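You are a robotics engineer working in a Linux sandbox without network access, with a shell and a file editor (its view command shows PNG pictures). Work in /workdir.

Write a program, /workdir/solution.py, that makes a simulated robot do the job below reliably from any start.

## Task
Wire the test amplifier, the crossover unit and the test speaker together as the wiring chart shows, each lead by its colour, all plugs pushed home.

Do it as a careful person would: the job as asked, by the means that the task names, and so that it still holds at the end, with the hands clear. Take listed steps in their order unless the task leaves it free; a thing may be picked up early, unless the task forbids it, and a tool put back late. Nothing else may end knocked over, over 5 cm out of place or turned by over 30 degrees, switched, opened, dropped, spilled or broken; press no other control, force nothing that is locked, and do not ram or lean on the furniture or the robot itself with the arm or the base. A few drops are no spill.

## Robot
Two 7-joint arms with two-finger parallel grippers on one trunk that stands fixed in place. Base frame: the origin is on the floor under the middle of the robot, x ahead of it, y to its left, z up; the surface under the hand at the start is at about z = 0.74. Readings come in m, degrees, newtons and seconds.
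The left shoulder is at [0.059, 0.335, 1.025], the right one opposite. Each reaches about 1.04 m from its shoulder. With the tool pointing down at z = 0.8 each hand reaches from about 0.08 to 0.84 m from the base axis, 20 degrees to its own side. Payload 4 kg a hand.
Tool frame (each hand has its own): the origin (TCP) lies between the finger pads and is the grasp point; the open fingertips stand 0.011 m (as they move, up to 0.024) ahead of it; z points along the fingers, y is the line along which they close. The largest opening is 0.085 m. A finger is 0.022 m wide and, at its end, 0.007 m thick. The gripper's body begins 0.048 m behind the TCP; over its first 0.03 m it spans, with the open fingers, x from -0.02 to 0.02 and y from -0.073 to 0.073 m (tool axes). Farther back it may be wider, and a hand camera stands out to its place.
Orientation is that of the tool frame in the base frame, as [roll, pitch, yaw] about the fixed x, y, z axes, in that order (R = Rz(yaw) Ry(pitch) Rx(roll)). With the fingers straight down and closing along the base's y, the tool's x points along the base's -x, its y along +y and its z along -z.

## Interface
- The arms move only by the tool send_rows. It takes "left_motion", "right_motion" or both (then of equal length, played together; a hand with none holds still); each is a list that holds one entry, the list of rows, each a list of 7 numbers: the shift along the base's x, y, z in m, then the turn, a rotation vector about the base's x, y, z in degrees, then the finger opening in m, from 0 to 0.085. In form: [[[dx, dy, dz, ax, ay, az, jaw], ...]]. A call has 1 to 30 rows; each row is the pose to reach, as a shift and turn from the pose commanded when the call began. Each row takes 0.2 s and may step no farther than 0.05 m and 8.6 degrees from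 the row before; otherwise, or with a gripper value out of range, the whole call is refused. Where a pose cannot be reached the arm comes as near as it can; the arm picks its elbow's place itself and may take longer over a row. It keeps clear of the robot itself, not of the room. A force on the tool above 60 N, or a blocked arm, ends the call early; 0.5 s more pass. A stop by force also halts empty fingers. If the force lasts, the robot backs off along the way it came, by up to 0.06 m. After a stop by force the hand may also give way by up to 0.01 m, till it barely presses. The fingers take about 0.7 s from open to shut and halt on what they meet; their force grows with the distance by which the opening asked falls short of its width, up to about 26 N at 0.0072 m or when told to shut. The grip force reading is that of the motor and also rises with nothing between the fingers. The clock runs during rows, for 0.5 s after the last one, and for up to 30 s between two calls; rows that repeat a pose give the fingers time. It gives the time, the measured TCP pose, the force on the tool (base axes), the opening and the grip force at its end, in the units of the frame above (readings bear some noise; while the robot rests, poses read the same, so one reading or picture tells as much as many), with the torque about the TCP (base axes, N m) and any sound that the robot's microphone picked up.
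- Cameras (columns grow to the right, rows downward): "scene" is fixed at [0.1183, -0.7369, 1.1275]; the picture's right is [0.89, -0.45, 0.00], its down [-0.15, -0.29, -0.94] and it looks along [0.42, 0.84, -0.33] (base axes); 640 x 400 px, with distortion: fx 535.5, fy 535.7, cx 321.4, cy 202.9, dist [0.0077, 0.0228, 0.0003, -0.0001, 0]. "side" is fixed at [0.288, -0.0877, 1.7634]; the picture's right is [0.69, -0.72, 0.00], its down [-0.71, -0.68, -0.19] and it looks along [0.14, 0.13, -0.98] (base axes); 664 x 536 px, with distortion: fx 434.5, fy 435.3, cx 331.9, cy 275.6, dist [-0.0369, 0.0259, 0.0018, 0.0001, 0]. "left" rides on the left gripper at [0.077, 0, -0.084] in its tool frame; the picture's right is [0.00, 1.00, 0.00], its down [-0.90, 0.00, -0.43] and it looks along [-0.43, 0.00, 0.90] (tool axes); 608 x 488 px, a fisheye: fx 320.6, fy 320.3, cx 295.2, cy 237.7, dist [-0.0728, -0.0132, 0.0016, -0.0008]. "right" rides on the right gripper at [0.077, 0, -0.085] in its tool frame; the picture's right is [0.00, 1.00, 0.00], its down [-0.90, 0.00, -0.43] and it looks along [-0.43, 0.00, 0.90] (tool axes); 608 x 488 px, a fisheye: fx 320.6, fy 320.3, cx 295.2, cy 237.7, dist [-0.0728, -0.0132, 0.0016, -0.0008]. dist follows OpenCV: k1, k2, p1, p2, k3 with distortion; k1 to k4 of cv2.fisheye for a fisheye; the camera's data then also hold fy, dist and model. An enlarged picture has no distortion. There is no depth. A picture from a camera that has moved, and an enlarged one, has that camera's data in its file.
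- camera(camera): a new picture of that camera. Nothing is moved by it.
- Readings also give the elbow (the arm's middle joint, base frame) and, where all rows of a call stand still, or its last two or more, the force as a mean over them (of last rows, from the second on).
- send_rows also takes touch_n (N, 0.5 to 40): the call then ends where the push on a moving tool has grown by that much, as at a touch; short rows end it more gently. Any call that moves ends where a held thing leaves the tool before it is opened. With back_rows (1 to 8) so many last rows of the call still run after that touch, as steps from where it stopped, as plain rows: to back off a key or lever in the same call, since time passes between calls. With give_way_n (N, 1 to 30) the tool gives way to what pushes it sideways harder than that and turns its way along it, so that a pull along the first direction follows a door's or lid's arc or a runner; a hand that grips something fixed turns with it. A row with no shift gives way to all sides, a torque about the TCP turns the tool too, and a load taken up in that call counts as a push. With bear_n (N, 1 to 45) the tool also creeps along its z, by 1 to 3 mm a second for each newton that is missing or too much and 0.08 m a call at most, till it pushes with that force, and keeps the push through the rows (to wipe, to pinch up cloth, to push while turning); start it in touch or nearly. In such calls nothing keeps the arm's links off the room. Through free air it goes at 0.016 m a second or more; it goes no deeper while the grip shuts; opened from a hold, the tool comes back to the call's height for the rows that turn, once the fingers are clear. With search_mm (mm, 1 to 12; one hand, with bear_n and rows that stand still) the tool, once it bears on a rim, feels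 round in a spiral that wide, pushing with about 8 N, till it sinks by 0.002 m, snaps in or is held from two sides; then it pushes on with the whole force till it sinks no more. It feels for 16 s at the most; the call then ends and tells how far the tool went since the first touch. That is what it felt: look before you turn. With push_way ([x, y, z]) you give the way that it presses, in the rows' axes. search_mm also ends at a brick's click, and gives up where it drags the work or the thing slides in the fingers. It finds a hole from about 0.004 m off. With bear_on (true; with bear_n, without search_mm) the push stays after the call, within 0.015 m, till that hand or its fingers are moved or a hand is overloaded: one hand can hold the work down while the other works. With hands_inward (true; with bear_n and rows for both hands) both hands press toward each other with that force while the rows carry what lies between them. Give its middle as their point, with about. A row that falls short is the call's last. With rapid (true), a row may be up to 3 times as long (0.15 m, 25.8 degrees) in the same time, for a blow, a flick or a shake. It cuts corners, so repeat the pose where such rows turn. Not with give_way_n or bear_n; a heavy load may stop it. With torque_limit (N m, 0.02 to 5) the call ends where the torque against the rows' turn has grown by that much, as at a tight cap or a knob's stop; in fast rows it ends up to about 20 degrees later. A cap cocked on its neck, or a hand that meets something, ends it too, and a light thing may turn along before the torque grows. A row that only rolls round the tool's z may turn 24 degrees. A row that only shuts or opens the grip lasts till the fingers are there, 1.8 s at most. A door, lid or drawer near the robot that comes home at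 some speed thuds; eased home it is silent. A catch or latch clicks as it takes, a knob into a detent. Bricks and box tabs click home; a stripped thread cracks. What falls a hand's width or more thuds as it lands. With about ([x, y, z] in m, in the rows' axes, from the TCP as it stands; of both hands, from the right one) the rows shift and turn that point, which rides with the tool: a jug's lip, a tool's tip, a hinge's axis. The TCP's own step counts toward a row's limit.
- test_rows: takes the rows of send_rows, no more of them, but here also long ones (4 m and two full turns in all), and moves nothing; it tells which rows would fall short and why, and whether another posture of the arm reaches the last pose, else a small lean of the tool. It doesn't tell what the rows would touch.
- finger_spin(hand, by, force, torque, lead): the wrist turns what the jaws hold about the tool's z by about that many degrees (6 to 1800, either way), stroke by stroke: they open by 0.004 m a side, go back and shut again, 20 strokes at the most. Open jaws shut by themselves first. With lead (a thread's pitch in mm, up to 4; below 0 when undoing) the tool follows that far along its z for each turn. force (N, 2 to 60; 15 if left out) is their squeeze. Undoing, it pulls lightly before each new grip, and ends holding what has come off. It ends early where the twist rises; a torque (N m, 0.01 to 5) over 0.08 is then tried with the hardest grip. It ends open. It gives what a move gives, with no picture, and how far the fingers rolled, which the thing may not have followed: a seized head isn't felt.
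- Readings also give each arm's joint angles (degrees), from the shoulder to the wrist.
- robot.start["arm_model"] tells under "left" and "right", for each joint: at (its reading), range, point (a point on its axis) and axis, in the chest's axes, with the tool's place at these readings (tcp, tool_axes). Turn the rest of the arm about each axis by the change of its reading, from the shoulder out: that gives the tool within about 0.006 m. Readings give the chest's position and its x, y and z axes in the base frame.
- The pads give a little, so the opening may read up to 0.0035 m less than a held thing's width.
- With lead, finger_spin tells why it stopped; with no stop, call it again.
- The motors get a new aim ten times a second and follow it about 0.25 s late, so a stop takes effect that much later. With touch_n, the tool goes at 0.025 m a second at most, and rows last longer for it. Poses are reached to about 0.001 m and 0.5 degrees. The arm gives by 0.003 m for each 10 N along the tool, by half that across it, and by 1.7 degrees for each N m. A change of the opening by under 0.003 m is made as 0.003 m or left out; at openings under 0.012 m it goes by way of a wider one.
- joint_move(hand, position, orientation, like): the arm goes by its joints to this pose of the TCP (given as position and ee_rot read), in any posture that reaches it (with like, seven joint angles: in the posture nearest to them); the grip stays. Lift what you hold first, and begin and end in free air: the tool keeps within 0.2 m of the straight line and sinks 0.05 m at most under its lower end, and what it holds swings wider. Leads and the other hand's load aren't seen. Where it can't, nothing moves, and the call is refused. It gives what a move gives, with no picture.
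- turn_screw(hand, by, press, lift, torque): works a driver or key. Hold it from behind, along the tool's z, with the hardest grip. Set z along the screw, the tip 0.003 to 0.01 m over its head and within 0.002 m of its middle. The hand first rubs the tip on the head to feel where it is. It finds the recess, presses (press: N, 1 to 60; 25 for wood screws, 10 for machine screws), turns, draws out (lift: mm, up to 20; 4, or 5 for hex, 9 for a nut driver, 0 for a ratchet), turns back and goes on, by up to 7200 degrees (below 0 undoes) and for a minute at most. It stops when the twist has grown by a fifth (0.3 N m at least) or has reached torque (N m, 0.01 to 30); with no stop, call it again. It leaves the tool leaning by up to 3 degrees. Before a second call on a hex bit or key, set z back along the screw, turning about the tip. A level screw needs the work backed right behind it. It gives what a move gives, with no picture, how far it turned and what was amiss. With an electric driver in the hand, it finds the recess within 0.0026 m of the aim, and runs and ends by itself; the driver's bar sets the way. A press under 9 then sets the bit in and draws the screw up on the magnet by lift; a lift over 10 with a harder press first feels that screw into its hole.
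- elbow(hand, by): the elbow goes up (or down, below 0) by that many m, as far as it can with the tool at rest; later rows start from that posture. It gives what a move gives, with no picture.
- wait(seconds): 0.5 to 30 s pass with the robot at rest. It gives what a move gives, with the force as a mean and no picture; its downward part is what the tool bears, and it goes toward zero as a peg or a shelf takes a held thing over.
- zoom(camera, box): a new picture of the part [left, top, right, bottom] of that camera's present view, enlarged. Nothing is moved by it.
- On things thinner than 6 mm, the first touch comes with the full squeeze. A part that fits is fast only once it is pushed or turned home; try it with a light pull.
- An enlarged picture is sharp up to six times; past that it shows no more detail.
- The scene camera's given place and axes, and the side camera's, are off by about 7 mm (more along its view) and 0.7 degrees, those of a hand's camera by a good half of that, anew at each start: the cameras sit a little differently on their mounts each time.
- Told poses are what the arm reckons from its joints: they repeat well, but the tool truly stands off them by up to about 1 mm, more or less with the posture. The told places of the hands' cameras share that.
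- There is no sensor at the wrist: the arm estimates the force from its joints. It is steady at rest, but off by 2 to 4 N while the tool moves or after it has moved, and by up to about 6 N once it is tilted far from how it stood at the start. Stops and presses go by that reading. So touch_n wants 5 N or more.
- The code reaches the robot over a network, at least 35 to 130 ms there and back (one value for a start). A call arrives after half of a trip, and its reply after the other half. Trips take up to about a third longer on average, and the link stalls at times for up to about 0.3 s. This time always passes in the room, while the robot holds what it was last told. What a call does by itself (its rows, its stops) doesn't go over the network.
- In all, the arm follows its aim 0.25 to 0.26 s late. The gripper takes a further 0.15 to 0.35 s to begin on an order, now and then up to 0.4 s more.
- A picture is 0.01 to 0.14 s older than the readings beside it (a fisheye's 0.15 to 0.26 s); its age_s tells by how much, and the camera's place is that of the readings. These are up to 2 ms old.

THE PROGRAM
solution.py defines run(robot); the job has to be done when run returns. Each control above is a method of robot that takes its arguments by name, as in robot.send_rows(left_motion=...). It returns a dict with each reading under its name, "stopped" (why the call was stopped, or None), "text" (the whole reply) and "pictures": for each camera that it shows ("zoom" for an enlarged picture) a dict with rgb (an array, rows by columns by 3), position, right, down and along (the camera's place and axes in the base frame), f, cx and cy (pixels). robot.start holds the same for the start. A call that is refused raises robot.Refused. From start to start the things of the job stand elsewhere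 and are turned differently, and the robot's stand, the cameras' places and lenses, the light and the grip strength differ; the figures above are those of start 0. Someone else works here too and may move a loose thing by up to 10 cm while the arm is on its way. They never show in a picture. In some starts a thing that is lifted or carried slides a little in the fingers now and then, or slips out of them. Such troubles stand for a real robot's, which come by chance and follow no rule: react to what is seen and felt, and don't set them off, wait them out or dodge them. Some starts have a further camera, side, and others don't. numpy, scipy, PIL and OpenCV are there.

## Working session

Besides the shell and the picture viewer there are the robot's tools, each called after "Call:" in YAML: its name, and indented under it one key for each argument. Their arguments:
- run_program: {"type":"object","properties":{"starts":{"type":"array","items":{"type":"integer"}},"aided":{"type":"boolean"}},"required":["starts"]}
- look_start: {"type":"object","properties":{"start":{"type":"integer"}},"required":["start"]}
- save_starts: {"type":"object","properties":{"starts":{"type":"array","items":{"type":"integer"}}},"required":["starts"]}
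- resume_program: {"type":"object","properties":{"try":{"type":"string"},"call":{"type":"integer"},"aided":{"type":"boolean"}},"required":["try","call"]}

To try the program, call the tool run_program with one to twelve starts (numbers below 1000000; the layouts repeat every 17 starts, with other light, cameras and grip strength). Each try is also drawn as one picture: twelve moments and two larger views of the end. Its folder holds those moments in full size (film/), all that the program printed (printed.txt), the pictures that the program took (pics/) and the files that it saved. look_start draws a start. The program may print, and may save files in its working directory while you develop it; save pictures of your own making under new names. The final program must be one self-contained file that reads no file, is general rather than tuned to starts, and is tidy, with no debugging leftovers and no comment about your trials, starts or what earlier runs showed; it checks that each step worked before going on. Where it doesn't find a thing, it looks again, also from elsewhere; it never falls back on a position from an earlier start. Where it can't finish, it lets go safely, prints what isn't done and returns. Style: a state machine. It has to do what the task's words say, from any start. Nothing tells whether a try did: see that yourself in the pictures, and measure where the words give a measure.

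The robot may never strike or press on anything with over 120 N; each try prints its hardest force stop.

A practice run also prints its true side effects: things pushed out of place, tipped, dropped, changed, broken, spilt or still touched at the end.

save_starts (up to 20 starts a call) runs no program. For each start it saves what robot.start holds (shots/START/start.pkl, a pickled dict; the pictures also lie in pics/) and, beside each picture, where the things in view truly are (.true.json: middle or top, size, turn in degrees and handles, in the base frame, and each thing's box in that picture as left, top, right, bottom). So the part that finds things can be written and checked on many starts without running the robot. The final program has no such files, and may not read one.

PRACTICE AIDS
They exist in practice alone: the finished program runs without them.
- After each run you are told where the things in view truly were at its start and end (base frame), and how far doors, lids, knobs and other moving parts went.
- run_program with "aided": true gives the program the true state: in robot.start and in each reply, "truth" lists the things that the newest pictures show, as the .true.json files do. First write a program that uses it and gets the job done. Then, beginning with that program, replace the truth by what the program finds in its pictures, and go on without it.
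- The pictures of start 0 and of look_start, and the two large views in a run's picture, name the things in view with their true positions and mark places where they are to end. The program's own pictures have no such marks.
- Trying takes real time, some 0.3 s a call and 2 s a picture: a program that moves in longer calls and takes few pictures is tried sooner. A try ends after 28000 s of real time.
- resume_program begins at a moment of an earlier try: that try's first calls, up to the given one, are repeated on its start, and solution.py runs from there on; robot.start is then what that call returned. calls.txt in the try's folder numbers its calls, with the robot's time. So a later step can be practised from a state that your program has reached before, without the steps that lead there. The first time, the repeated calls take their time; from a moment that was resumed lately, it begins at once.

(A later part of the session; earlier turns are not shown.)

```bash
cd /workdir && ls && wc -l src/* solution.py && cat build.sh && cat summ.py
```

```text
ba0.py
build.sh
cal1.py
cam.py
dv.py
ex1.py
ex2.py
ex3.py
ex4.py
ex5.py
ex6.py
ex7.py
lib0.py
mont.py
pics
runs
shots
sol.py
solution.py
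src
src_v1
start0
summ.py
t1.py
t2.py
t3.py
t4.py
tr.py
view
   169 src/p1_base.py
   164 src/p2_sock.py
   284 src/p3_plug.py
   185 src/p4_hand.py
   268 src/p5_plan.py
   451 src/p6_job.py
  1521 solution.py
  3042 total
#!/bin/bash
cd /workdir; cat src/p[0-9]*.py > sol.py
import sys,re,glob
for d in sys.argv[1:]:
    L=open(d+'/log.txt').read().split('\n')
    t=[l for l in L if l.startswith('   go')][-1]
    print('=====',d,'t',re.search(r' t ([\d.]+)',t).group(1), open(d+'/printed.txt').read().strip().split('\n')[-1][:80])
    out=[];cur=''
    for l in L:
        if l.startswith('STATE inspect'): out.append(cur); cur=re.sub(r"[(),']",'',l[14:]).replace('crossover','x').replace('speaker','s').replace('amplifier','a')+':'
        elif l.startswith('  top'): p=l.replace('[',' ').replace(']',' ').split(); cur+=f' {p[1][0].upper()}({float(p[2]):.3f},{float(p[3]):.3f},{float(p[5]):.0f}) q{p[7]}'
        elif l.startswith('  map'): cur+=' m'+l.split()[1]
        elif l.startswith('  hold'):
            m=re.search(r'offset=(\S+), opening=(\S+), aside=(\S+), floor=(\S+)\) (\S+)',l); cur+=' %s%g/%g c%s'%('HI' if float(m[4])>0.001 else 'lo',float(m[1])*1e3,float(m[2])*1e3,m[5])
        elif l.startswith('  tow'): cur+=' TOW '+' '.join(l.split()[1:3])
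        elif l.startswith('  SETBACK'): cur+=' !'+l[10:]+';'
        elif l.startswith('  final'): cur+=' '+('ok' if 'True' in l else 'NOSNAP')+l.split()[2]
        elif l.startswith('  unreach'): cur+=' unreach'
        elif l.startswith('  crossings'): cur+=' X'+','.join(l.split()[2:])
        elif l.startswith('  slid'): cur+=' slid'
        elif l.startswith('  verify'):
            p=l.split()
            if abs(float(p[-3]))>1.5 or float(p[-2])<0.5: cur+=' V'+p[2][1:-2]+'(%s,%s,%s)'%tuple(p[-3:])
        elif l.startswith('   go'):
            s=re.search(r' t [\d.]+ (.*)',l).group(1).replace('snap','').strip()
            if s: cur+=' <'+s[:50]+'>'
    out.append(cur)
    for o in out:
        if re.fullmatch(r'\S+ \S+: \S+ q\S+ m\d+ lo\S+ c\S+ ok\S+',o) and '-v' not in sys.argv[0]: print('   ',o.split(':')[0],o.split()[2],end=';')
        else: print('\n  ',o)
    print()
```

```bash
cd /workdir && cat src/p1_base.py src/p2_sock.py
```

```text
"""Wire the test amplifier, the crossover unit and the test speaker as the wiring chart shows.

The hand cameras find the units and the plugs. Each plug is picked from the bench, measured in the
fingers, aimed at its socket and pushed until it snaps home. Lengths are in metres, angles in degrees.
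"""
import itertools
import re
from dataclasses import dataclass, replace

import cv2
import numpy as np
from scipy import ndimage
from scipy.optimize import least_squares
from scipy.spatial import cKDTree
from scipy.spatial.transform import Rotation

# ---------------------------------------------------------------------------------------------------
# The equipment
# ---------------------------------------------------------------------------------------------------

CHART = {
    "red": (("amplifier", "PLUS"), ("crossover", "IN+")),
    "black": (("amplifier", "MINUS"), ("crossover", "IN-")),
    "blue": (("crossover", "LOW"), ("speaker", "WOOFER")),
    "green": (("crossover", "COM"), ("speaker", "COM")),
    "yellow": (("crossover", "HIGH"), ("speaker", "TWEETER")),
}

# Front panels: width, height, and how far each socket lies to the left of the panel's middle.
PANELS = {
    "crossover": (0.26, 0.076, {"IN+": 0.104, "IN-": 0.056, "LOW": -0.004, "COM": -0.052, "HIGH": -0.100}),
    "speaker": (0.23, 0.094, {"TWEETER": 0.075, "WOOFER": 0.020, "COM": -0.035}),
    "amplifier": (0.16, 0.076, {"PLUS": 0.014, "MINUS": -0.040}),
}
UNIT_DEPTH = 0.15
BENCH_Z = 0.74
SOCKET_Z = BENCH_Z + 0.042
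RING_RADIUS, HOLE_RADIUS = 0.009, 0.0024

# A plug, along its axis from the middle of its grip towards the pin.
PLUG_RADIUS, PIN_RADIUS, CORD_RADIUS = 0.007, 0.00185, 0.0022
PLUG_TAIL, PLUG_REAR, PLUG_FRONT, PLUG_TIP = -0.0248, -0.0149, 0.015, 0.0325
PIN_DEPTH = 0.0174      # of the pin's tip behind the panel, with the plug home
CORD_LENGTH = 0.39

UP = np.array([0.0, 0.0, 1.0])
def dbg(*a):  # dev
    with open("log.txt", "a") as f: print(*a, file=f)  # dev


def unit(v):
    return v / np.linalg.norm(v, axis=-1, keepdims=True)


def heading(yaw, pitch=0.0):
    yaw, pitch = np.radians([yaw, pitch])
    return np.array([np.cos(yaw) * np.cos(pitch), np.sin(yaw) * np.cos(pitch), np.sin(pitch)])


def yaw_of(v):
    return float(np.degrees(np.arctan2(v[1], v[0])))


def pitch_of(v):
    return float(np.degrees(np.arctan2(v[2], np.hypot(v[0], v[1]))))


def wrap(angle):
    return (angle + 180.0) % 360.0 - 180.0


def turn(rotvec):
    return Rotation.from_rotvec(rotvec, degrees=True).as_matrix()


def tool_axes(tilt, yaw):
    """Fingers down, leaning forward by `tilt` towards `yaw`; the hand's camera is behind them."""
    return turn([0, 0, yaw]) @ turn([0, -tilt, 0]) @ np.diag([-1.0, 1.0, -1.0])


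def block(x, y, z):
    return np.array([[a, b, c] for a in x for b in y for c in z], float)


def skin(corners):
    """Points on and in the convex block with these corners."""
    i, j = np.triu_indices(len(corners), 1)
    return (corners[i] + np.linspace(0, 1, 7)[:, None, None] * (corners[j] - corners[i])).reshape(-1, 3)


# ---------------------------------------------------------------------------------------------------
# Pictures
# ---------------------------------------------------------------------------------------------------

class View:
    """A picture with its camera model; `mount` corrects the camera's told place on the hand."""

    def __init__(self, picture, mount=np.zeros(6)):
        self.picture = picture
        self.rgb = picture["rgb"]
        u, _, vt = np.linalg.svd(np.array([picture["right"], picture["down"], picture["along"]], float).T)
        self.origin = np.array(picture["position"], float) + u @ vt @ mount[:3]
        self.axes = u @ vt @ turn(mount[3:])
        self.focal = np.array([picture["f"], picture.get("fy", picture["f"])], float)
        self.centre = np.array([picture["cx"], picture["cy"]], float)
        self.fisheye = picture["dist"] if picture.get("model") == "fisheye" else None

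    def _stretch(self, angle):
        k, a2 = self.fisheye, angle * angle
        return 1 + a2 * (k[0] + a2 * (k[1] + a2 * (k[2] + a2 * k[3])))

    def project(self, points):
        q = (np.asarray(points) - self.origin) @ self.axes
        if self.fisheye is None:
            return q[..., :2] / np.maximum(q[..., 2:], 1e-4) * self.focal + self.centre
        r = np.hypot(q[..., 0], q[..., 1]) + 1e-12
        angle = np.minimum(np.arctan2(r, q[..., 2]), 1.45)
        return q[..., :2] * (angle * self._stretch(angle) / r)[..., None] * self.focal + self.centre

    def ray(self, pixels):
        xy = (np.asarray(pixels, float) - self.centre) / self.focal
        if self.fisheye is not None:
            r = np.linalg.norm(xy, axis=-1, keepdims=True) + 1e-12
            angle = r
            for _ in range(12):
                angle = r / self._stretch(angle)
            xy = xy * np.tan(angle) / r
        return unit(np.concatenate([xy, np.ones_like(xy[..., :1])], -1)) @ self.axes.T

    def on_plane(self, pixels, point, normal):
        ray = self.ray(pixels)
        return self.origin + ray * (((point - self.origin) @ normal) / (ray @ normal))[..., None]

    def shows(self, points, margin=4):
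        uv = self.project(points)
        size = np.array(self.rgb.shape[1::-1])
        inside = np.all((uv > margin) & (uv < size - 1 - margin), axis=-1)
        if self.fisheye is not None:
            inside &= np.linalg.norm(uv - self.centre, axis=-1) < 0.49 * size[0] - margin
        return inside

    def sample(self, image, points):
        return sample(image, self.project(points))


def sample(image, pixels):
    uv = pixels.astype(np.float32)
    return cv2.remap(image, uv[..., 0], uv[..., 1], cv2.INTER_LINEAR, borderMode=cv2.BORDER_REPLICATE)


def log_colours(rgb):
    return np.log(rgb.astype(np.float32) + 12.0)


def goldness(logs):
    return (logs[..., 0] + logs[..., 1]) / 2 - logs[..., 2]


def peak_offset(a, b, c):
    """Where the parabola through three neighbouring samples peaks, from the middle one."""
    bend = a - 2 * b + c
    return np.clip(0.5 * (a - c) / np.where(bend < -1e-9, bend, -np.inf), -0.5, 0.5)


def strongest(score):
    """Row and column of the largest value, to a fraction of a cell."""
    r, c = np.array(np.unravel_index(np.argmax(score[1:-1, 1:-1]), np.array(score.shape) - 2)) + 1
    return r + peak_offset(*score[r - 1:r + 2, c]), c + peak_offset(*score[r, c - 1:c + 2])


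# ---------------------------------------------------------------------------------------------------
# Units and their sockets
# ---------------------------------------------------------------------------------------------------

@dataclass
class Unit:
    name: str
    middle: np.ndarray      # of the front panel, at the sockets' height
    yaw: float              # the way in which plugs go in

    @property
    def inward(self):
        return heading(self.yaw)

    @property
    def left(self):
        return heading(self.yaw + 90)

    def socket(self, label):
        return self.middle + self.left * PANELS[self.name][2][label]

    def corners(self):
        width, height, _ = PANELS[self.name]
        local = block((0, UNIT_DEPTH), (-width / 2, width / 2), (BENCH_Z - SOCKET_Z, BENCH_Z - SOCKET_Z + height))
        return self.middle + local @ turn([0, 0, self.yaw]).T

    def distance(self, points):
        """From the unit's box; below zero inside it."""
        width, height, _ = PANELS[self.name]
        d = np.asarray(points) - self.middle
        out = np.stack([np.abs(d @ self.inward - UNIT_DEPTH / 2) - UNIT_DEPTH / 2,
                        np.abs(d @ self.left) - width / 2,
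                        d[..., 2] + SOCKET_Z - BENCH_Z - height], -1)
        return np.linalg.norm(np.maximum(out, 0), axis=-1) + np.minimum(out.max(-1), 0)


def ring_kernel(inner, outer, cell, half, sector=None):
    y, x = np.mgrid[-half:half + 1, -half:half + 1] * cell
    r = np.hypot(x, y)
    kernel = np.clip((outer - r) / cell + 0.5, 0, 1) * np.clip((r - inner) / cell + 0.5 + (inner == 0), 0, 1)
    if sector is not None:
        kernel *= np.cos(np.arctan2(y, x) - np.radians(sector)) > 0.7
    return (kernel / kernel.sum()).astype(np.float32)


def ring_score(logs, cell, sectors=(0, 90, 180, 270)):
    """Above 1 where an upright picture of a panel shows a gold ring round a dark hole."""
    half = int(0.013 / cell)
    gold, light = goldness(logs), logs[..., 0]
    hole = cv2.filter2D(light, -1, ring_kernel(0, 0.0015, cell, half))
    score = np.full(gold.shape, np.inf, np.float32)
    for sector in sectors:
        ring = ring_kernel(0.0042, 0.0078, cell, half, sector)
        rim = cv2.filter2D(gold, -1, ring - ring_kernel(0.0102, 0.0128, cell, half, sector))
        score = np.minimum(score, np.minimum(rim / 0.08, (cv2.filter2D(light, -1, ring) - hole) / 0.12))
    return score


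def panel_points(middle, left, half_width, half_height, cell):
    across = np.arange(-round(half_width / cell), round(half_width / cell) + 1) * cell
    down = np.arange(-round(half_height / cell), round(half_height / cell) + 1) * cell
    return middle - across[None, :, None] * left - down[:, None, None] * UP


def hole_centre(view, guess, left, reach):
    """The middle of the dark hole within `reach` of `guess`, on the panel through it, and its contrast."""
    cell, half = 0.0002, 22
    light = view.sample(view.rgb, panel_points(guess, left, reach + half * cell, reach + half * cell, cell))
    kernel = ring_kernel(HOLE_RADIUS, 0.0042, cell, half) - ring_kernel(0, HOLE_RADIUS, cell, half)
    light = light[..., :2].mean(-1, dtype=np.float32)
    score = cv2.filter2D(light, -1, kernel)[half:-half, half:-half]
    row, col = strongest(score)
    middle = (score.shape[0] - 1) / 2
    around = light[half + int(row) - 16:half + int(row) + 17, half + int(col) - 16:half + int(col) + 17]
    point = guess - (col - middle) * cell * left - (row - middle) * cell * UP
    return point, float(score.max() / (np.percentile(around, 80) + 5))


def find_rings(view):
    """Pixels of the empty sockets in a picture, from a sweep of upright planes over the bench."""
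    logs, cell, left = log_colours(view.rgb), 0.001, np.array([0.0, 1.0, 0.0])
    found = []
    for ahead in np.geomspace(0.08, 0.62, 42):
        points = panel_points(np.array([view.origin[0] + ahead, view.origin[1], SOCKET_Z]), left,
                              min(1.3 * np.hypot(ahead, view.origin[2] - SOCKET_Z), 0.5), 0.024, cell)
        score = ring_score(view.sample(logs, points), cell)
        peaks = (score > 1) & (score == ndimage.maximum_filter(score, 9)) & view.shows(points, 8)
        peaks[:13] = peaks[-13:] = False
        found += [(score[r, c], points[r, c]) for r, c in zip(*np.nonzero(peaks))]
    pixels = []
    for _, point in sorted(found, key=lambda f: -f[0]):
        pixel = view.project(hole_centre(view, point, left, 0.002)[0])
        if all(np.linalg.norm(pixel - p) > 4 for p in pixels):
            pixels.append(pixel)
    return np.array(pixels).reshape(-1, 2)


def match_units(points, tolerance=0.009):
    """Units whose rows of sockets fit these points; the longest row is placed first."""
    units, free = {}, np.asarray(points)[:, :2]
    for name, (width, _, offsets) in PANELS.items():
        offsets = np.array(list(offsets.values()))
        best = None
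        for i, j in np.argwhere(free[:, None, 1] > free[None, :, 1] + 0.03):
            span = free[i] - free[j]
            left = unit(span)
            if left[1] < 0.8:
                continue
            for a, b in np.argwhere(np.abs(offsets[:, None] - offsets - np.linalg.norm(span)) < tolerance):
                middle = (free[i] + free[j] - (offsets[a] + offsets[b]) * left) / 2
                guess = Unit(name, np.append(middle, SOCKET_Z), yaw_of(left) - 90)
                if any(abs((guess.middle - u.middle) @ u.left) < (width + PANELS[u.name][0]) / 2 - 0.02
                       and abs((guess.middle - u.middle) @ u.inward) < UNIT_DEPTH for u in units.values()):
                    continue
                gaps = np.linalg.norm(middle + offsets[:, None, None] * left - free, axis=-1)
                seen = (gaps.min(1) < tolerance).sum()
                apart = min([np.linalg.norm(guess.middle - u.middle) for u in units.values()], default=0)
                score = seen + np.clip(1 - gaps / tolerance, 0, 1).sum() * 0.2 - 2 * apart
                if seen >= min(len(offsets), 4) and (best is None or score > best[0]):
                    best = score, guess, gaps.min(0) > 2 * tolerance
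        if best:
            units[name], free = best[1], free[best[2]]
    return units


def label_rings(view, pixels, units, tolerance):
    """Which socket each ring of a picture is."""
    names = [(u.name, label) for u in units.values() for label in PANELS[u.name][2]]
    if not len(pixels):
        return []
    sockets = np.array([units[name].socket(label) for name, label in names])
    gaps = np.linalg.norm(view.on_plane(pixels, SOCKET_Z * UP, UP)[:, None] - sockets, axis=-1)
    return [(names[k], pixels[gaps[:, k].argmin()]) for k in range(len(names)) if gaps[:, k].min() < tolerance]


def adjust(units, sightings, mounts):
    """Refine the units' places and the cameras' mounts together.

    `sightings` holds (hand, picture, labelled rings). Returns the units, the mounts and the typical miss in pixels.
    """
    hands, names = list(mounts), list(units)
    spread = np.array([0.004] * 3 + [0.4] * 3)

    def unpack(x):
        new_mounts = {h: x[6 * i:6 * i + 6] * spread for i, h in enumerate(hands)}
        shifts = x[6 * len(hands):].reshape(-1, 4)
        return {n: Unit(n, units[n].middle + 0.001 * s[:3], units[n].yaw + s[3])
                for n, s in zip(names, shifts)}, new_mounts

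    def misses(x):
        new_units, new_mounts = unpack(x)
        return np.concatenate([
            (View(picture, new_mounts[hand]).project([new_units[n].socket(label) for (n, label), _ in rings])
             - [pixel for _, pixel in rings]).ravel() for hand, picture, rings in sightings if rings])

    def residuals(x):
        heights = [(u.middle[2] - SOCKET_Z) / 0.0007 for u in unpack(x)[0].values()]
        return np.concatenate([misses(x), 0.5 * x[:6 * len(hands)], 0.5 * np.array(heights)])

    x = np.concatenate([mounts[h] / spread for h in hands] + [np.zeros(4 * len(names))])
    for loss in ("soft_l1", "cauchy"):
        x = least_squares(residuals, x, loss=loss, f_scale=0.8).x
    return *unpack(x), float(np.median(np.abs(misses(x))))
```

```bash
cd /workdir && cat src/p3_plug.py src/p4_hand.py
```

```text
# ---------------------------------------------------------------------------------------------------
# Plugs and cords
# ---------------------------------------------------------------------------------------------------

# Each colour's difference from grey, as (log red - log green, goldness).
TINTS = {"red": (1.1, 0.68), "green": (-0.68, 0.15), "blue": (-0.48, -0.75), "yellow": (0.08, 0.8)}


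@dataclass(eq=False)
class Plug:
    colour: str
    centre: np.ndarray
    axes: np.ndarray        # columns: towards the pin, to its left, up
    roll: float = 0.0       # of its eight flats
    pin_shows: bool = True
    quality: float = 0.0    # the share of its outline that pictures bear out

    @property
    def along(self):
        return self.axes[:, 0]

    @property
    def yaw(self):
        return yaw_of(self.along)

    @property
    def tip(self):
        return self.centre + PLUG_TIP * self.along

    @property
    def tail(self):
        return self.centre + PLUG_TAIL * self.along

    def points(self, local):
        return self.centre + np.asarray(local) @ self.axes.T

    def surface(self, local):
        return self.points(local @ turn([self.roll, 0, 0]).T)

    def nudged(self, step):
        """Shifted along its own axes by step[:3], turned left by step[3], nose up by step[4], rolled by step[5]."""
        return replace(self, centre=self.points(step[:3]), axes=self.axes @ turn([0, -step[4], step[3]]),
                       roll=self.roll + step[5])

    def carried(self, position, axes):
        return replace(self, centre=position + axes @ self.centre, axes=axes @ self.axes)

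    def relative_to(self, position, axes):
        return self.carried(-axes.T @ position, axes.T)

    def blocks(self):
        return [self.surface(part) for part in PLUG_PARTS.values()]


def level_plug(colour, centre, yaw):
    return Plug(colour, np.asarray(centre, float), turn([0, 0, yaw]))


def turned_part(stations, corners):
    angles = (np.arange(corners) + 0.5) * 2 * np.pi / corners
    return np.array([[s, r * np.cos(a), r * np.sin(a)] for s, r in stations for a in angles])


PLUG_PARTS = {
    "grip": turned_part([(PLUG_REAR, 0.006), (PLUG_REAR + 0.0022, PLUG_RADIUS), (PLUG_FRONT, PLUG_RADIUS)], 8),
    "sleeve": turned_part([(PLUG_TAIL, 0.003), (PLUG_REAR, 0.0045)], 16),
    "pin": turned_part([(PLUG_FRONT, PIN_RADIUS), (PLUG_TIP - 0.002, PIN_RADIUS), (PLUG_TIP, 0.0008)], 16),
    "cord": turned_part([(PLUG_TAIL - 0.012, CORD_RADIUS), (PLUG_TAIL, CORD_RADIUS)], 16),
}


def outline(view, plug):
    """Points round the plug's silhouette, in its own frame, with their outward directions in the picture.

    Their kinds are 0 on the moulding, 1 on the pin and 2 where the moulding borders on the pin.
    """
    hulls = {}
    for name, part in PLUG_PARTS.items():
        pixels = view.project(plug.surface(part)).astype(np.float32)
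        order = cv2.convexHull(pixels, returnPoints=False)[:, 0]
        hulls[name] = part[order], pixels[order]
    points, normals, kinds = [], [], []
    for name in ("grip", "sleeve", "pin") if plug.pin_shows else ("grip", "sleeve"):
        corners, pixels = hulls[name]
        for a, b, pa, pb in zip(corners, np.roll(corners, -1, 0), pixels, np.roll(pixels, -1, 0)):
            normal = unit(np.array([pb[1] - pa[1], pa[0] - pb[0]]) + 1e-9)
            normal *= np.sign(normal @ (pa - pixels.mean(0)))
            count = int(np.ceil(np.linalg.norm(b - a) / (0.003 if abs(b[0] - a[0]) > 0.02 else 0.001)))
            for t in (np.arange(count) + 0.5) / count:
                pixel = tuple(float(v) for v in pa + t * (pb - pa))
                over = [n for n in hulls if n != name and cv2.pointPolygonTest(hulls[n][1], pixel, False) >= 0]
                if not over or (name == "grip" and over == ["pin"]):
                    points.append(a + t * (b - a))
                    normals.append(normal)
                    kinds.append(2 if over else int(name == "pin"))
    return np.array(points), np.array(normals), np.array(kinds)


class Sight:
    """A picture as three channels, one for each kind of outline point, that are higher inside a plug than outside."""

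    def __init__(self, view, colour):
        self.view = view
        logs = cv2.GaussianBlur(log_colours(view.rgb), (0, 0), 0.8)
        gold = goldness(logs)
        if colour == "black":
            body = -0.8 * logs.mean(-1)
        else:
            red, yellow = np.array(TINTS[colour]) / np.dot(TINTS[colour], TINTS[colour])
            body = float(red) * (logs[..., 0] - logs[..., 1]) + float(yellow) * gold
        self.channels = np.dstack([body, 1.6 * gold, logs.mean(-1) if colour == "yellow" else -1.6 * gold])


class Edges:
    """The picture's edges within `reach` of a plug's outline."""

    def __init__(self, sight, plug, reach):
        self.view = view = sight.view
        self.local, self.normals, self.kinds = outline(view, plug)
        self.per_metre = per_metre = view.focal[0] / np.linalg.norm(plug.centre - view.origin)
        cell = max(0.5, 0.0001 * per_metre)
        width = int(round(max(1.5, 0.0005 * per_metre) / cell))
        count = int(np.ceil(reach * per_metre / cell))
        offsets = np.arange(-count - width, count + width + 1) * cell
        points, rows = plug.surface(self.local), np.arange(len(self.kinds))
        pixels = view.project(points)
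        profile = sample(sight.channels, pixels[:, None] + offsets[:, None] * self.normals[:, None])[rows, :, self.kinds]
        steps = ndimage.correlate1d(profile, np.r_[np.ones(width), 0, -np.ones(width)] / width, axis=1)
        offsets, steps = offsets[width:-width], steps[:, width:-width]
        best = np.argmax((steps * np.exp(-0.5 * (offsets / (reach * per_metre)) ** 2))[:, 1:-1], axis=1) + 1
        shift = offsets[best] + cell * peak_offset(*(steps[rows, best + k] for k in (-1, 0, 1)))
        self.pixels = pixels + shift[:, None] * self.normals
        self.strength = np.clip(steps[rows, best] / 0.3, 0, 1) * view.shows(points)
        self.noise = max(0.7, 0.00012 * per_metre, 0.15 * reach * per_metre)

    def misses(self, plug):
        return np.sum((self.view.project(plug.surface(self.local)) - self.pixels) * self.normals, axis=1)

    def residuals(self, plug):
        miss = self.misses(plug) / self.noise
        return 0.5 * self.strength * np.sign(miss) * np.sqrt(2 * np.log1p(miss ** 2 / 2))

    def agreement(self, plug):
        agree = np.minimum(2 * self.strength, 1) * (np.abs(self.misses(plug)) < max(1.3, 0.0004 * self.per_metre))
        if not plug.pin_shows or not (self.kinds > 0).any():
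            return float(agree.mean())
        return float(0.6 * agree[self.kinds == 0].mean() + 0.4 * agree[self.kinds > 0].mean())


def fit_plug(sights, guess, spread, start=np.zeros(6), reaches=(0.003, 0.002, 0.001, 0.001)):
    """Lay the plug's outline on the pictures' edges; `spread` is how far it may be from `guess` (see nudged)."""
    spread = np.asarray(spread, float)
    x = np.asarray(start) / spread
    for reach in reaches:
        edges = [Edges(sight, guess.nudged(x * spread), reach) for sight in sights]

        def residuals(x):
            plug = guess.nudged(x * spread)
            return np.concatenate([e.residuals(plug) for e in edges] + [x])

        x = least_squares(residuals, x, method="lm", xtol=1e-3).x
    plug = guess.nudged(x * spread)
    return replace(plug, quality=min(e.agreement(plug) for e in edges))


def best_fit(sights, guess, spread, starts):
    return max((fit_plug(sights, guess, spread, start) for start in starts), key=lambda plug: plug.quality)


class BenchMap:
    """A picture laid flat on the bench, sorted into the leads' colours."""
    cell = 0.001

    def __init__(self, view, middle, half, hiding):
        self.view = view
        self.corner = np.array([middle[0] - half[0], middle[1] - half[1]])
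        x, y = np.meshgrid(*(c + np.arange(0, 2 * h, self.cell) for c, h in zip(self.corner, half)))
        self.grid = np.dstack([x, y, np.full_like(x, BENCH_Z + PLUG_RADIUS)])
        self.seen = view.shows(self.grid) & (view.sample(covered_pixels(view, hiding), self.grid) == 0)
        self.seen[[0, -1]] = self.seen[:, [0, -1]] = False
        blur = max(0.6, 0.4 * self.cell * view.focal[0] / (view.origin[2] - BENCH_Z))
        logs = view.sample(cv2.GaussianBlur(log_colours(view.rgb), (0, 0), blur), self.grid)
        tint = np.dstack([logs[..., 0] - logs[..., 1], goldness(logs)])
        grey = self.seen & (np.linalg.norm(tint, axis=-1) < 0.25)
        if grey.any():
            tint -= np.median(tint[grey], axis=0)
        self.colours = {}
        for colour, (red, yellow) in TINTS.items():
            like = tint[..., 0] * red + tint[..., 1] * yellow - 1.4 * np.abs(tint[..., 0] * yellow - tint[..., 1] * red)
            self.colours[colour] = np.clip((like / (red ** 2 + yellow ** 2) - 0.15) / 0.25, 0, 1) * self.seen
        light = logs.mean(-1)
        around = cv2.morphologyEx(light, cv2.MORPH_CLOSE, cv2.getStructuringElement(cv2.MORPH_ELLIPSE, (41, 41)))
        plain = np.clip((0.4 - np.linalg.norm(tint, axis=-1)) / 0.15, 0, 1)
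        self.colours["black"] = np.clip((around - light - 0.3) / 0.3, 0, 1) * plain * self.seen
        self.gold = np.clip((tint[..., 1] - np.abs(tint[..., 0] - 0.1) - 0.05) / 0.2, 0, 1) * self.seen

    def at(self, layer, points):
        return sample(np.asarray(layer, np.float32), (points[..., :2] - self.corner) / self.cell)

    def plug_guesses(self, colour):
        """Places and headings where a thick stretch of this colour ends in a pin, the best first."""
        layer = self.colours[colour]
        thick = cv2.filter2D(layer, -1, ring_kernel(0, 0.0055, self.cell, 6)) > 0.6
        thick[::2, 1::2] = thick[1::2, ::2] = False
        centres = self.grid[thick][:12000]
        if not len(centres):
            return []
        yaws = np.arange(-180, 180, 6.0)
        ahead = np.array([heading(yaw) for yaw in yaws])
        left = np.cross(UP, ahead)

        def mean(layer, along, across):
            return np.mean([self.at(layer, centres[:, None] + 0.001 * (s * ahead + t * left))
                            for s in along for t in across], axis=0)

        sides = [mean(layer, (-10, 0, 10), (side,)) for side in (-11, 11)]
        score = (mean(layer, (-12, -6, 0, 6, 13), (-4.2, 0, 4.2)) - 0.5 * np.minimum(*sides) - 0.1 * np.maximum(*sides)
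                 - 0.4 * mean(layer, (20, 24), (-5, 5)) - 0.2 * mean(layer, (-23,), (-7, 7))
                 + 0.3 * mean(layer, (-18, -23, -29), (0,)) + 0.3 * mean(self.gold, (21, 25, 29), (0,))
                 - 0.2 * mean(layer, (38, 43), (0,)))
        guesses = []
        for k in np.argsort(-score.max(1)):
            if score[k].max() < 0.85 or len(guesses) == 5:
                break
            if all(np.linalg.norm(centres[k] - g.centre) > 0.011 for g in guesses):
                guesses.append(level_plug(colour, centres[k], yaws[score[k].argmax()]))
        return guesses

    def plugs(self, colour):
        guesses = self.plug_guesses(colour)
        sights = [Sight(self.view, colour)] if guesses else []
        return distinct([fit_plug(sights, guess, [0.004, 0.004, 0.001, 8, 2, 1]) for guess in guesses])

    def follow_cord(self, plug, steps=36, stride=0.005):
        """The smoothest line of the plug's colour that leads away from its tail."""
        layer = self.colours[plug.colour].astype(np.float32)
        reward = 1.6 * cv2.GaussianBlur(layer, (0, 0), 1.2) - cv2.GaussianBlur(layer, (0, 0), 4.5) - 0.25
        covered = ~self.seen | (np.max([v for c, v in self.colours.items() if c != plug.colour], axis=0) > 0.5)
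        reward[covered & (reward < 0)] = 0
        bends = np.array([-20.0, -11.0, -4.0, 0.0, 4.0, 11.0, 20.0])
        paths, yaws, scores = plug.tail[None, None, :2], np.array([plug.yaw + 180]), np.zeros(1)
        for _ in range(steps):
            yaws = yaws[:, None] + bends
            ends = paths[:, -1:] + stride * np.dstack([np.cos(np.radians(yaws)), np.sin(np.radians(yaws))])
            scores = (scores[:, None] + self.at(reward, ends) - (bends / 25) ** 2).ravel()
            yaws, ends, order = yaws.ravel(), ends.reshape(-1, 2), np.argsort(-scores)
            cells = np.round(np.column_stack([ends / self.cell, yaws / 6]))[order]
            keep = order[np.sort(np.unique(cells, axis=0, return_index=True)[1])[:200]]
            paths = np.concatenate([paths[keep // len(bends)], ends[keep, None]], axis=1)
            yaws, scores = yaws[keep], scores[keep]
        return np.column_stack([paths[0], np.full(steps + 1, BENCH_Z + PLUG_RADIUS)])

    def lying_on(self, cord, colour):
        """The colours that hide a stretch of this cord."""
        line = (cord[:-1, None] + np.arange(0, 1, 0.2)[:, None] * np.diff(cord, axis=0)[:, None]).reshape(1, -1, 3)
        hidden = self.at(self.colours[colour], line) < 0.3
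        return {other for other, layer in self.colours.items() if np.sum(hidden & (self.at(layer, line) > 0.8)) > 1}


def covered_pixels(view, blocks, margin=2):
    """The pixels that these convex blocks cover."""
    mask = np.zeros(view.rgb.shape[:2], np.uint8)
    for corners in blocks:
        points = skin(corners)
        points = points[(points - view.origin) @ view.axes[:, 2] > 0.004]
        if len(points) > 2:
            cv2.fillConvexPoly(mask, cv2.convexHull(np.clip(view.project(points), -9999, 9999).astype(np.int32)), 255)
    return cv2.dilate(mask, np.ones((2 * margin + 1,) * 2, np.uint8))


def distinct(plugs, least=0.45):
    """The well-seen plugs, the best first, without those that overlap a better one."""
    kept = []
    for plug in sorted(plugs, key=lambda p: -p.quality):
        if plug.quality > least and not any(overlap(plug, other) for other in kept):
            kept.append(plug)
    return kept


def overlap(a, b):
    along, across, _ = np.abs(a.axes.T @ (b.centre - a.centre))
    return a.colour == b.colour and along < 0.028 and across < 0.011


# ---------------------------------------------------------------------------------------------------
# The hands
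# ---------------------------------------------------------------------------------------------------

TILT = 15.0             # keeps the knuckles off the panels
FINGER_TIP = 0.0243     # ahead of the tool point, with the fingers nearly shut
FINGER_WIDTH, FINGER_THICKNESS = 0.022, 0.007
OPEN = 0.085
WRIST = 0.3095          # behind the tool point
POSTURE = [-10.0, 22.0, -35.0, 82.0, 14.0, 81.0, 155.0]     # elbow up, and the wrist free to turn outward


@dataclass(frozen=True, eq=False)
class Pose:
    position: np.ndarray
    tilt: float
    yaw: float
    opening: float = OPEN

    @property
    def axes(self):
        return tool_axes(self.tilt, self.yaw)

    def shifted(self, by):
        return replace(self, position=self.position + by)

    def towards(self, other, share):
        return Pose(self.position + share * (other.position - self.position), self.tilt + share * (other.tilt - self.tilt),
                    self.yaw + share * (other.yaw - self.yaw), other.opening)

    def blocks(self):
        """The gripper and its camera as convex blocks."""
        tip, gap = FINGER_TIP - 0.013 * (self.opening / OPEN) ** 3, max(self.opening / 2, PLUG_RADIUS)
        blocks = [block((-0.02, 0.02), (-0.04, 0.04), (-0.048, -0.08)),
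                  block((-0.04, 0.04), (-0.045, 0.045), (-0.075, -0.14))]
        for flip in np.array([[1, -1, 1], [1, 1, 1]]):
            blocks += [flip * block((-0.011, 0.011), (gap, gap + 0.0075), (tip - 0.038, tip)),
                       flip * np.vstack([block((-0.008, 0.008), (gap, gap + 0.013), (tip - 0.008,)),
                                         block((-0.0135, 0.0135), (gap, gap + 0.016), (tip - 0.038,))]),
                       flip * np.vstack([block((-0.0135, 0.0135), (gap, gap + 0.016), (tip - 0.036,)),
                                         block((-0.0195, 0.0195), (gap, gap + 0.036), (tip - 0.05,)),
                                         block((-0.0195, 0.0195), (0.0, 0.064 + 0.2 * gap), (-0.062, -0.085))])]
        blocks.append(block((0.058, 0.104), (-0.02, 0.02), (-0.074, -0.12)))
        return [self.position + corners @ self.axes.T for corners in blocks]


class Hand:
    """One arm: its last readings, the pose that it was told to take (aim) and its camera."""

    def __init__(self, robot, side):
        self.robot, self.side, self.outward = robot, side, 1 if side == "left" else -1
        self.aim = Pose(np.zeros(3), 0.0, 0.0)
        self.read(robot.start)
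        self.take_measured_aim()
        self.lens = robot.start["pictures"][side]
        self.mount = np.zeros(6)
        told = View(self.lens)
        self.camera_place, self.camera_axes = self.axes.T @ (told.origin - self.position), self.axes.T @ told.axes
        self.shoulder = np.add(robot.start["chest position"], robot.start["arm_model"][side]["point"][1])

    def read(self, reply):
        self.position = np.array(reply[self.side + "_position"], float)
        self.axes = Rotation.from_euler("xyz", reply[self.side + "_ee_rot"], degrees=True).as_matrix()
        self.force = np.array(reply[self.side + "_contact_force"], float)
        self.width = reply[self.side + "_gripper_width"]
        self.sounds = " ".join(re.findall(r"heard:(.*)", reply.get("text", "")))

    def take_measured_aim(self):
        yaw = self.aim.yaw + wrap(yaw_of(self.axes[:, 1]) - 90 - self.aim.yaw)
        tilt = np.degrees(np.arctan2(self.axes[:, 2] @ heading(yaw), -self.axes[2, 2]))
        self.aim, self.aim_axes = Pose(self.position, tilt, yaw, self.aim.opening), self.axes

    def off_aim(self):
        angle = np.degrees(Rotation.from_matrix(self.axes @ self.aim_axes.T).magnitude())
        return np.linalg.norm(self.position - self.aim.position) > 0.003 or angle > 2

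    def rest_pose(self, outward=0.3):
        return Pose(np.array([0.44, self.outward * outward, 1.02]), 0.0, 0.0)

    def take_posture(self, pose):
        """Go there by the joints, so that the arm can turn the hand the way that `strain` expects."""
        orientation = Rotation.from_matrix(pose.axes).as_euler("xyz", degrees=True)
        try:
            self.read(self.robot.joint_move(hand=self.side, position=pose.position.tolist(),
                                            orientation=orientation.tolist(), like=POSTURE))
        except self.robot.Refused as refusal:
            print(f"The {self.side} arm keeps its posture: {refusal}")
        self.aim = replace(self.aim, yaw=0.0)
        self.take_measured_aim()

    def strain(self, pose):
        """How far a pose lies outside the arm's easy range; zero inside it."""
        arm = pose.position - WRIST * pose.axes[:, 2] - self.shoulder
        length, least_yaw = np.linalg.norm(arm), 0.6 * self.outward * yaw_of(arm) - 30
        return 10 * max(0.0, length - 0.705, 0.27 - length) + max(0.0, least_yaw - self.outward * pose.yaw) / 100

    def facing(self, yaw):
        """The same heading, as the wrist gets there most easily."""
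        return self.outward * wrap(self.outward * yaw - 40) + self.outward * 40

    def can_follow(self, *path):
        rows = self.rows(self.poses_along(path, step=0.3, turn_step=45))
        text = self.robot.test_rows(**{self.side + "_motion": [rows]})["text"]
        if "fall short" in text: dbg("  unreachable", self.side, path[0].position.round(3), round(path[0].yaw), text)  # dev
        return "fall short" not in text

    def poses_along(self, path, step, turn_step=5.5):
        poses, last = [], self.aim
        for pose in path:
            count = int(np.ceil(max(np.linalg.norm(pose.position - last.position) / step,
                                    np.hypot(pose.tilt - last.tilt, pose.yaw - last.yaw) / turn_step, 1)))
            poses += [last.towards(pose, (k + 1) / count) for k in range(count)]
            last = pose
        return poses

    def rows(self, poses):
        """The poses as rows; a lean that the hand has taken on is undone over the first of them."""
        lean = Rotation.from_matrix(self.aim.axes.T @ self.aim_axes).as_rotvec(degrees=True)
        rows = []
        for k, pose in enumerate(poses):
            axes = pose.axes @ turn(lean * max(0.0, 1 - 2.5 * (k + 1) / (np.linalg.norm(lean) + 1e-9)))
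            rotation = Rotation.from_matrix(axes @ self.aim_axes.T).as_rotvec(degrees=True)
            rows.append([float(v) for v in (*(pose.position - self.aim.position), *rotation, pose.opening)])
        return rows

    def go(self, *path, **options):
        return drive({self: path}, **options)

    def view_ahead(self):
        """What the camera would see from where it is now, without a new picture."""
        right, down, along = (self.axes @ self.camera_axes).T
        place = self.position + self.axes @ self.camera_place
        return View({**self.lens, "position": place, "right": right, "down": down, "along": along}, self.mount)

    def look(self):
        return View(self.robot.camera(camera=self.side)["pictures"][self.side], self.mount)

    def zoom(self, points):
        """An enlarged picture that holds these points."""
        pixels, size = self.view_ahead().project(points), np.array(self.lens["rgb"].shape[1::-1])
        side = int(np.clip(np.ptp(pixels, axis=0).max(), size[0] / 6, size.min() - 2))
        corner = np.clip((pixels.min(0) + pixels.max(0) - side) / 2, 0, size - 1 - side).astype(int)
        reply = self.robot.zoom(camera=self.side, box=[int(v) for v in (*corner, *(corner + side))])
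        return View(reply["pictures"]["zoom"], self.mount)

    def pose_with_camera_at(self, place, tilt, yaw=0.0):
        return Pose(place - tool_axes(tilt, yaw) @ self.camera_place, tilt, yaw)

    def pose_looking_down_from(self, place):
        """The hand leans back, as far as the arm allows, so that the camera looks straight down past the fingers."""
        return min((self.pose_with_camera_at(place, tilt) for tilt in (-15.0, -10.0, -5.0, 0.0)), key=self.strain)


def drive(paths, step=0.04, hold=0, pressing=False, **options):
    """Move the hands along their paths of poses together; True if they got to the end.

    Unless a hand is `pressing` on something, it has to arrive where it was sent.
    """
    poses = {hand: hand.poses_along(path, step) for hand, path in paths.items()}
    length = max(map(len, poses.values())) + hold
    poses = {hand: own + own[-1:] * (length - len(own)) for hand, own in poses.items()}
    robot = next(iter(paths)).robot
    for first in range(0, length, 30):
        rows = {hand: hand.rows(own[first:first + 30]) for hand, own in poses.items()}
        reply = robot.send_rows(**{hand.side + "_motion": [own] for hand, own in rows.items()}, **options)
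        for hand, own in poses.items():
            hand.aim, hand.aim_axes = own[first:first + 30][-1], turn(rows[hand][-1][3:6]) @ hand.aim_axes
            hand.read(reply)
            dbg("   go", hand.side, hand.aim.position.round(4), round(hand.aim.tilt, 1), round(hand.aim.yaw, 1), hand.aim.opening, "err", ((hand.position - hand.aim.position) * 1e3).round(1), "F", hand.force, "w", hand.width, "t", reply["t"], reply["stopped"] or "", hand.sounds)  # dev
        astray = [hand for hand in paths if reply["stopped"]
                  or (first + 30 >= length and not pressing and hand.off_aim())]
        for hand in astray:
            hand.take_measured_aim()
        if astray:
            return False
    return True


def drive_both(poses):
    """Take the hands to these poses; where they get in each other's way, one after the other."""
    if not drive({hand: [pose] for hand, pose in poses.items()}, hold=2):
        for hand in sorted(poses, key=lambda h: h.outward * (h.position[1] - poses[h].position[1])):
            hand.go(poses[hand], hold=2)
```

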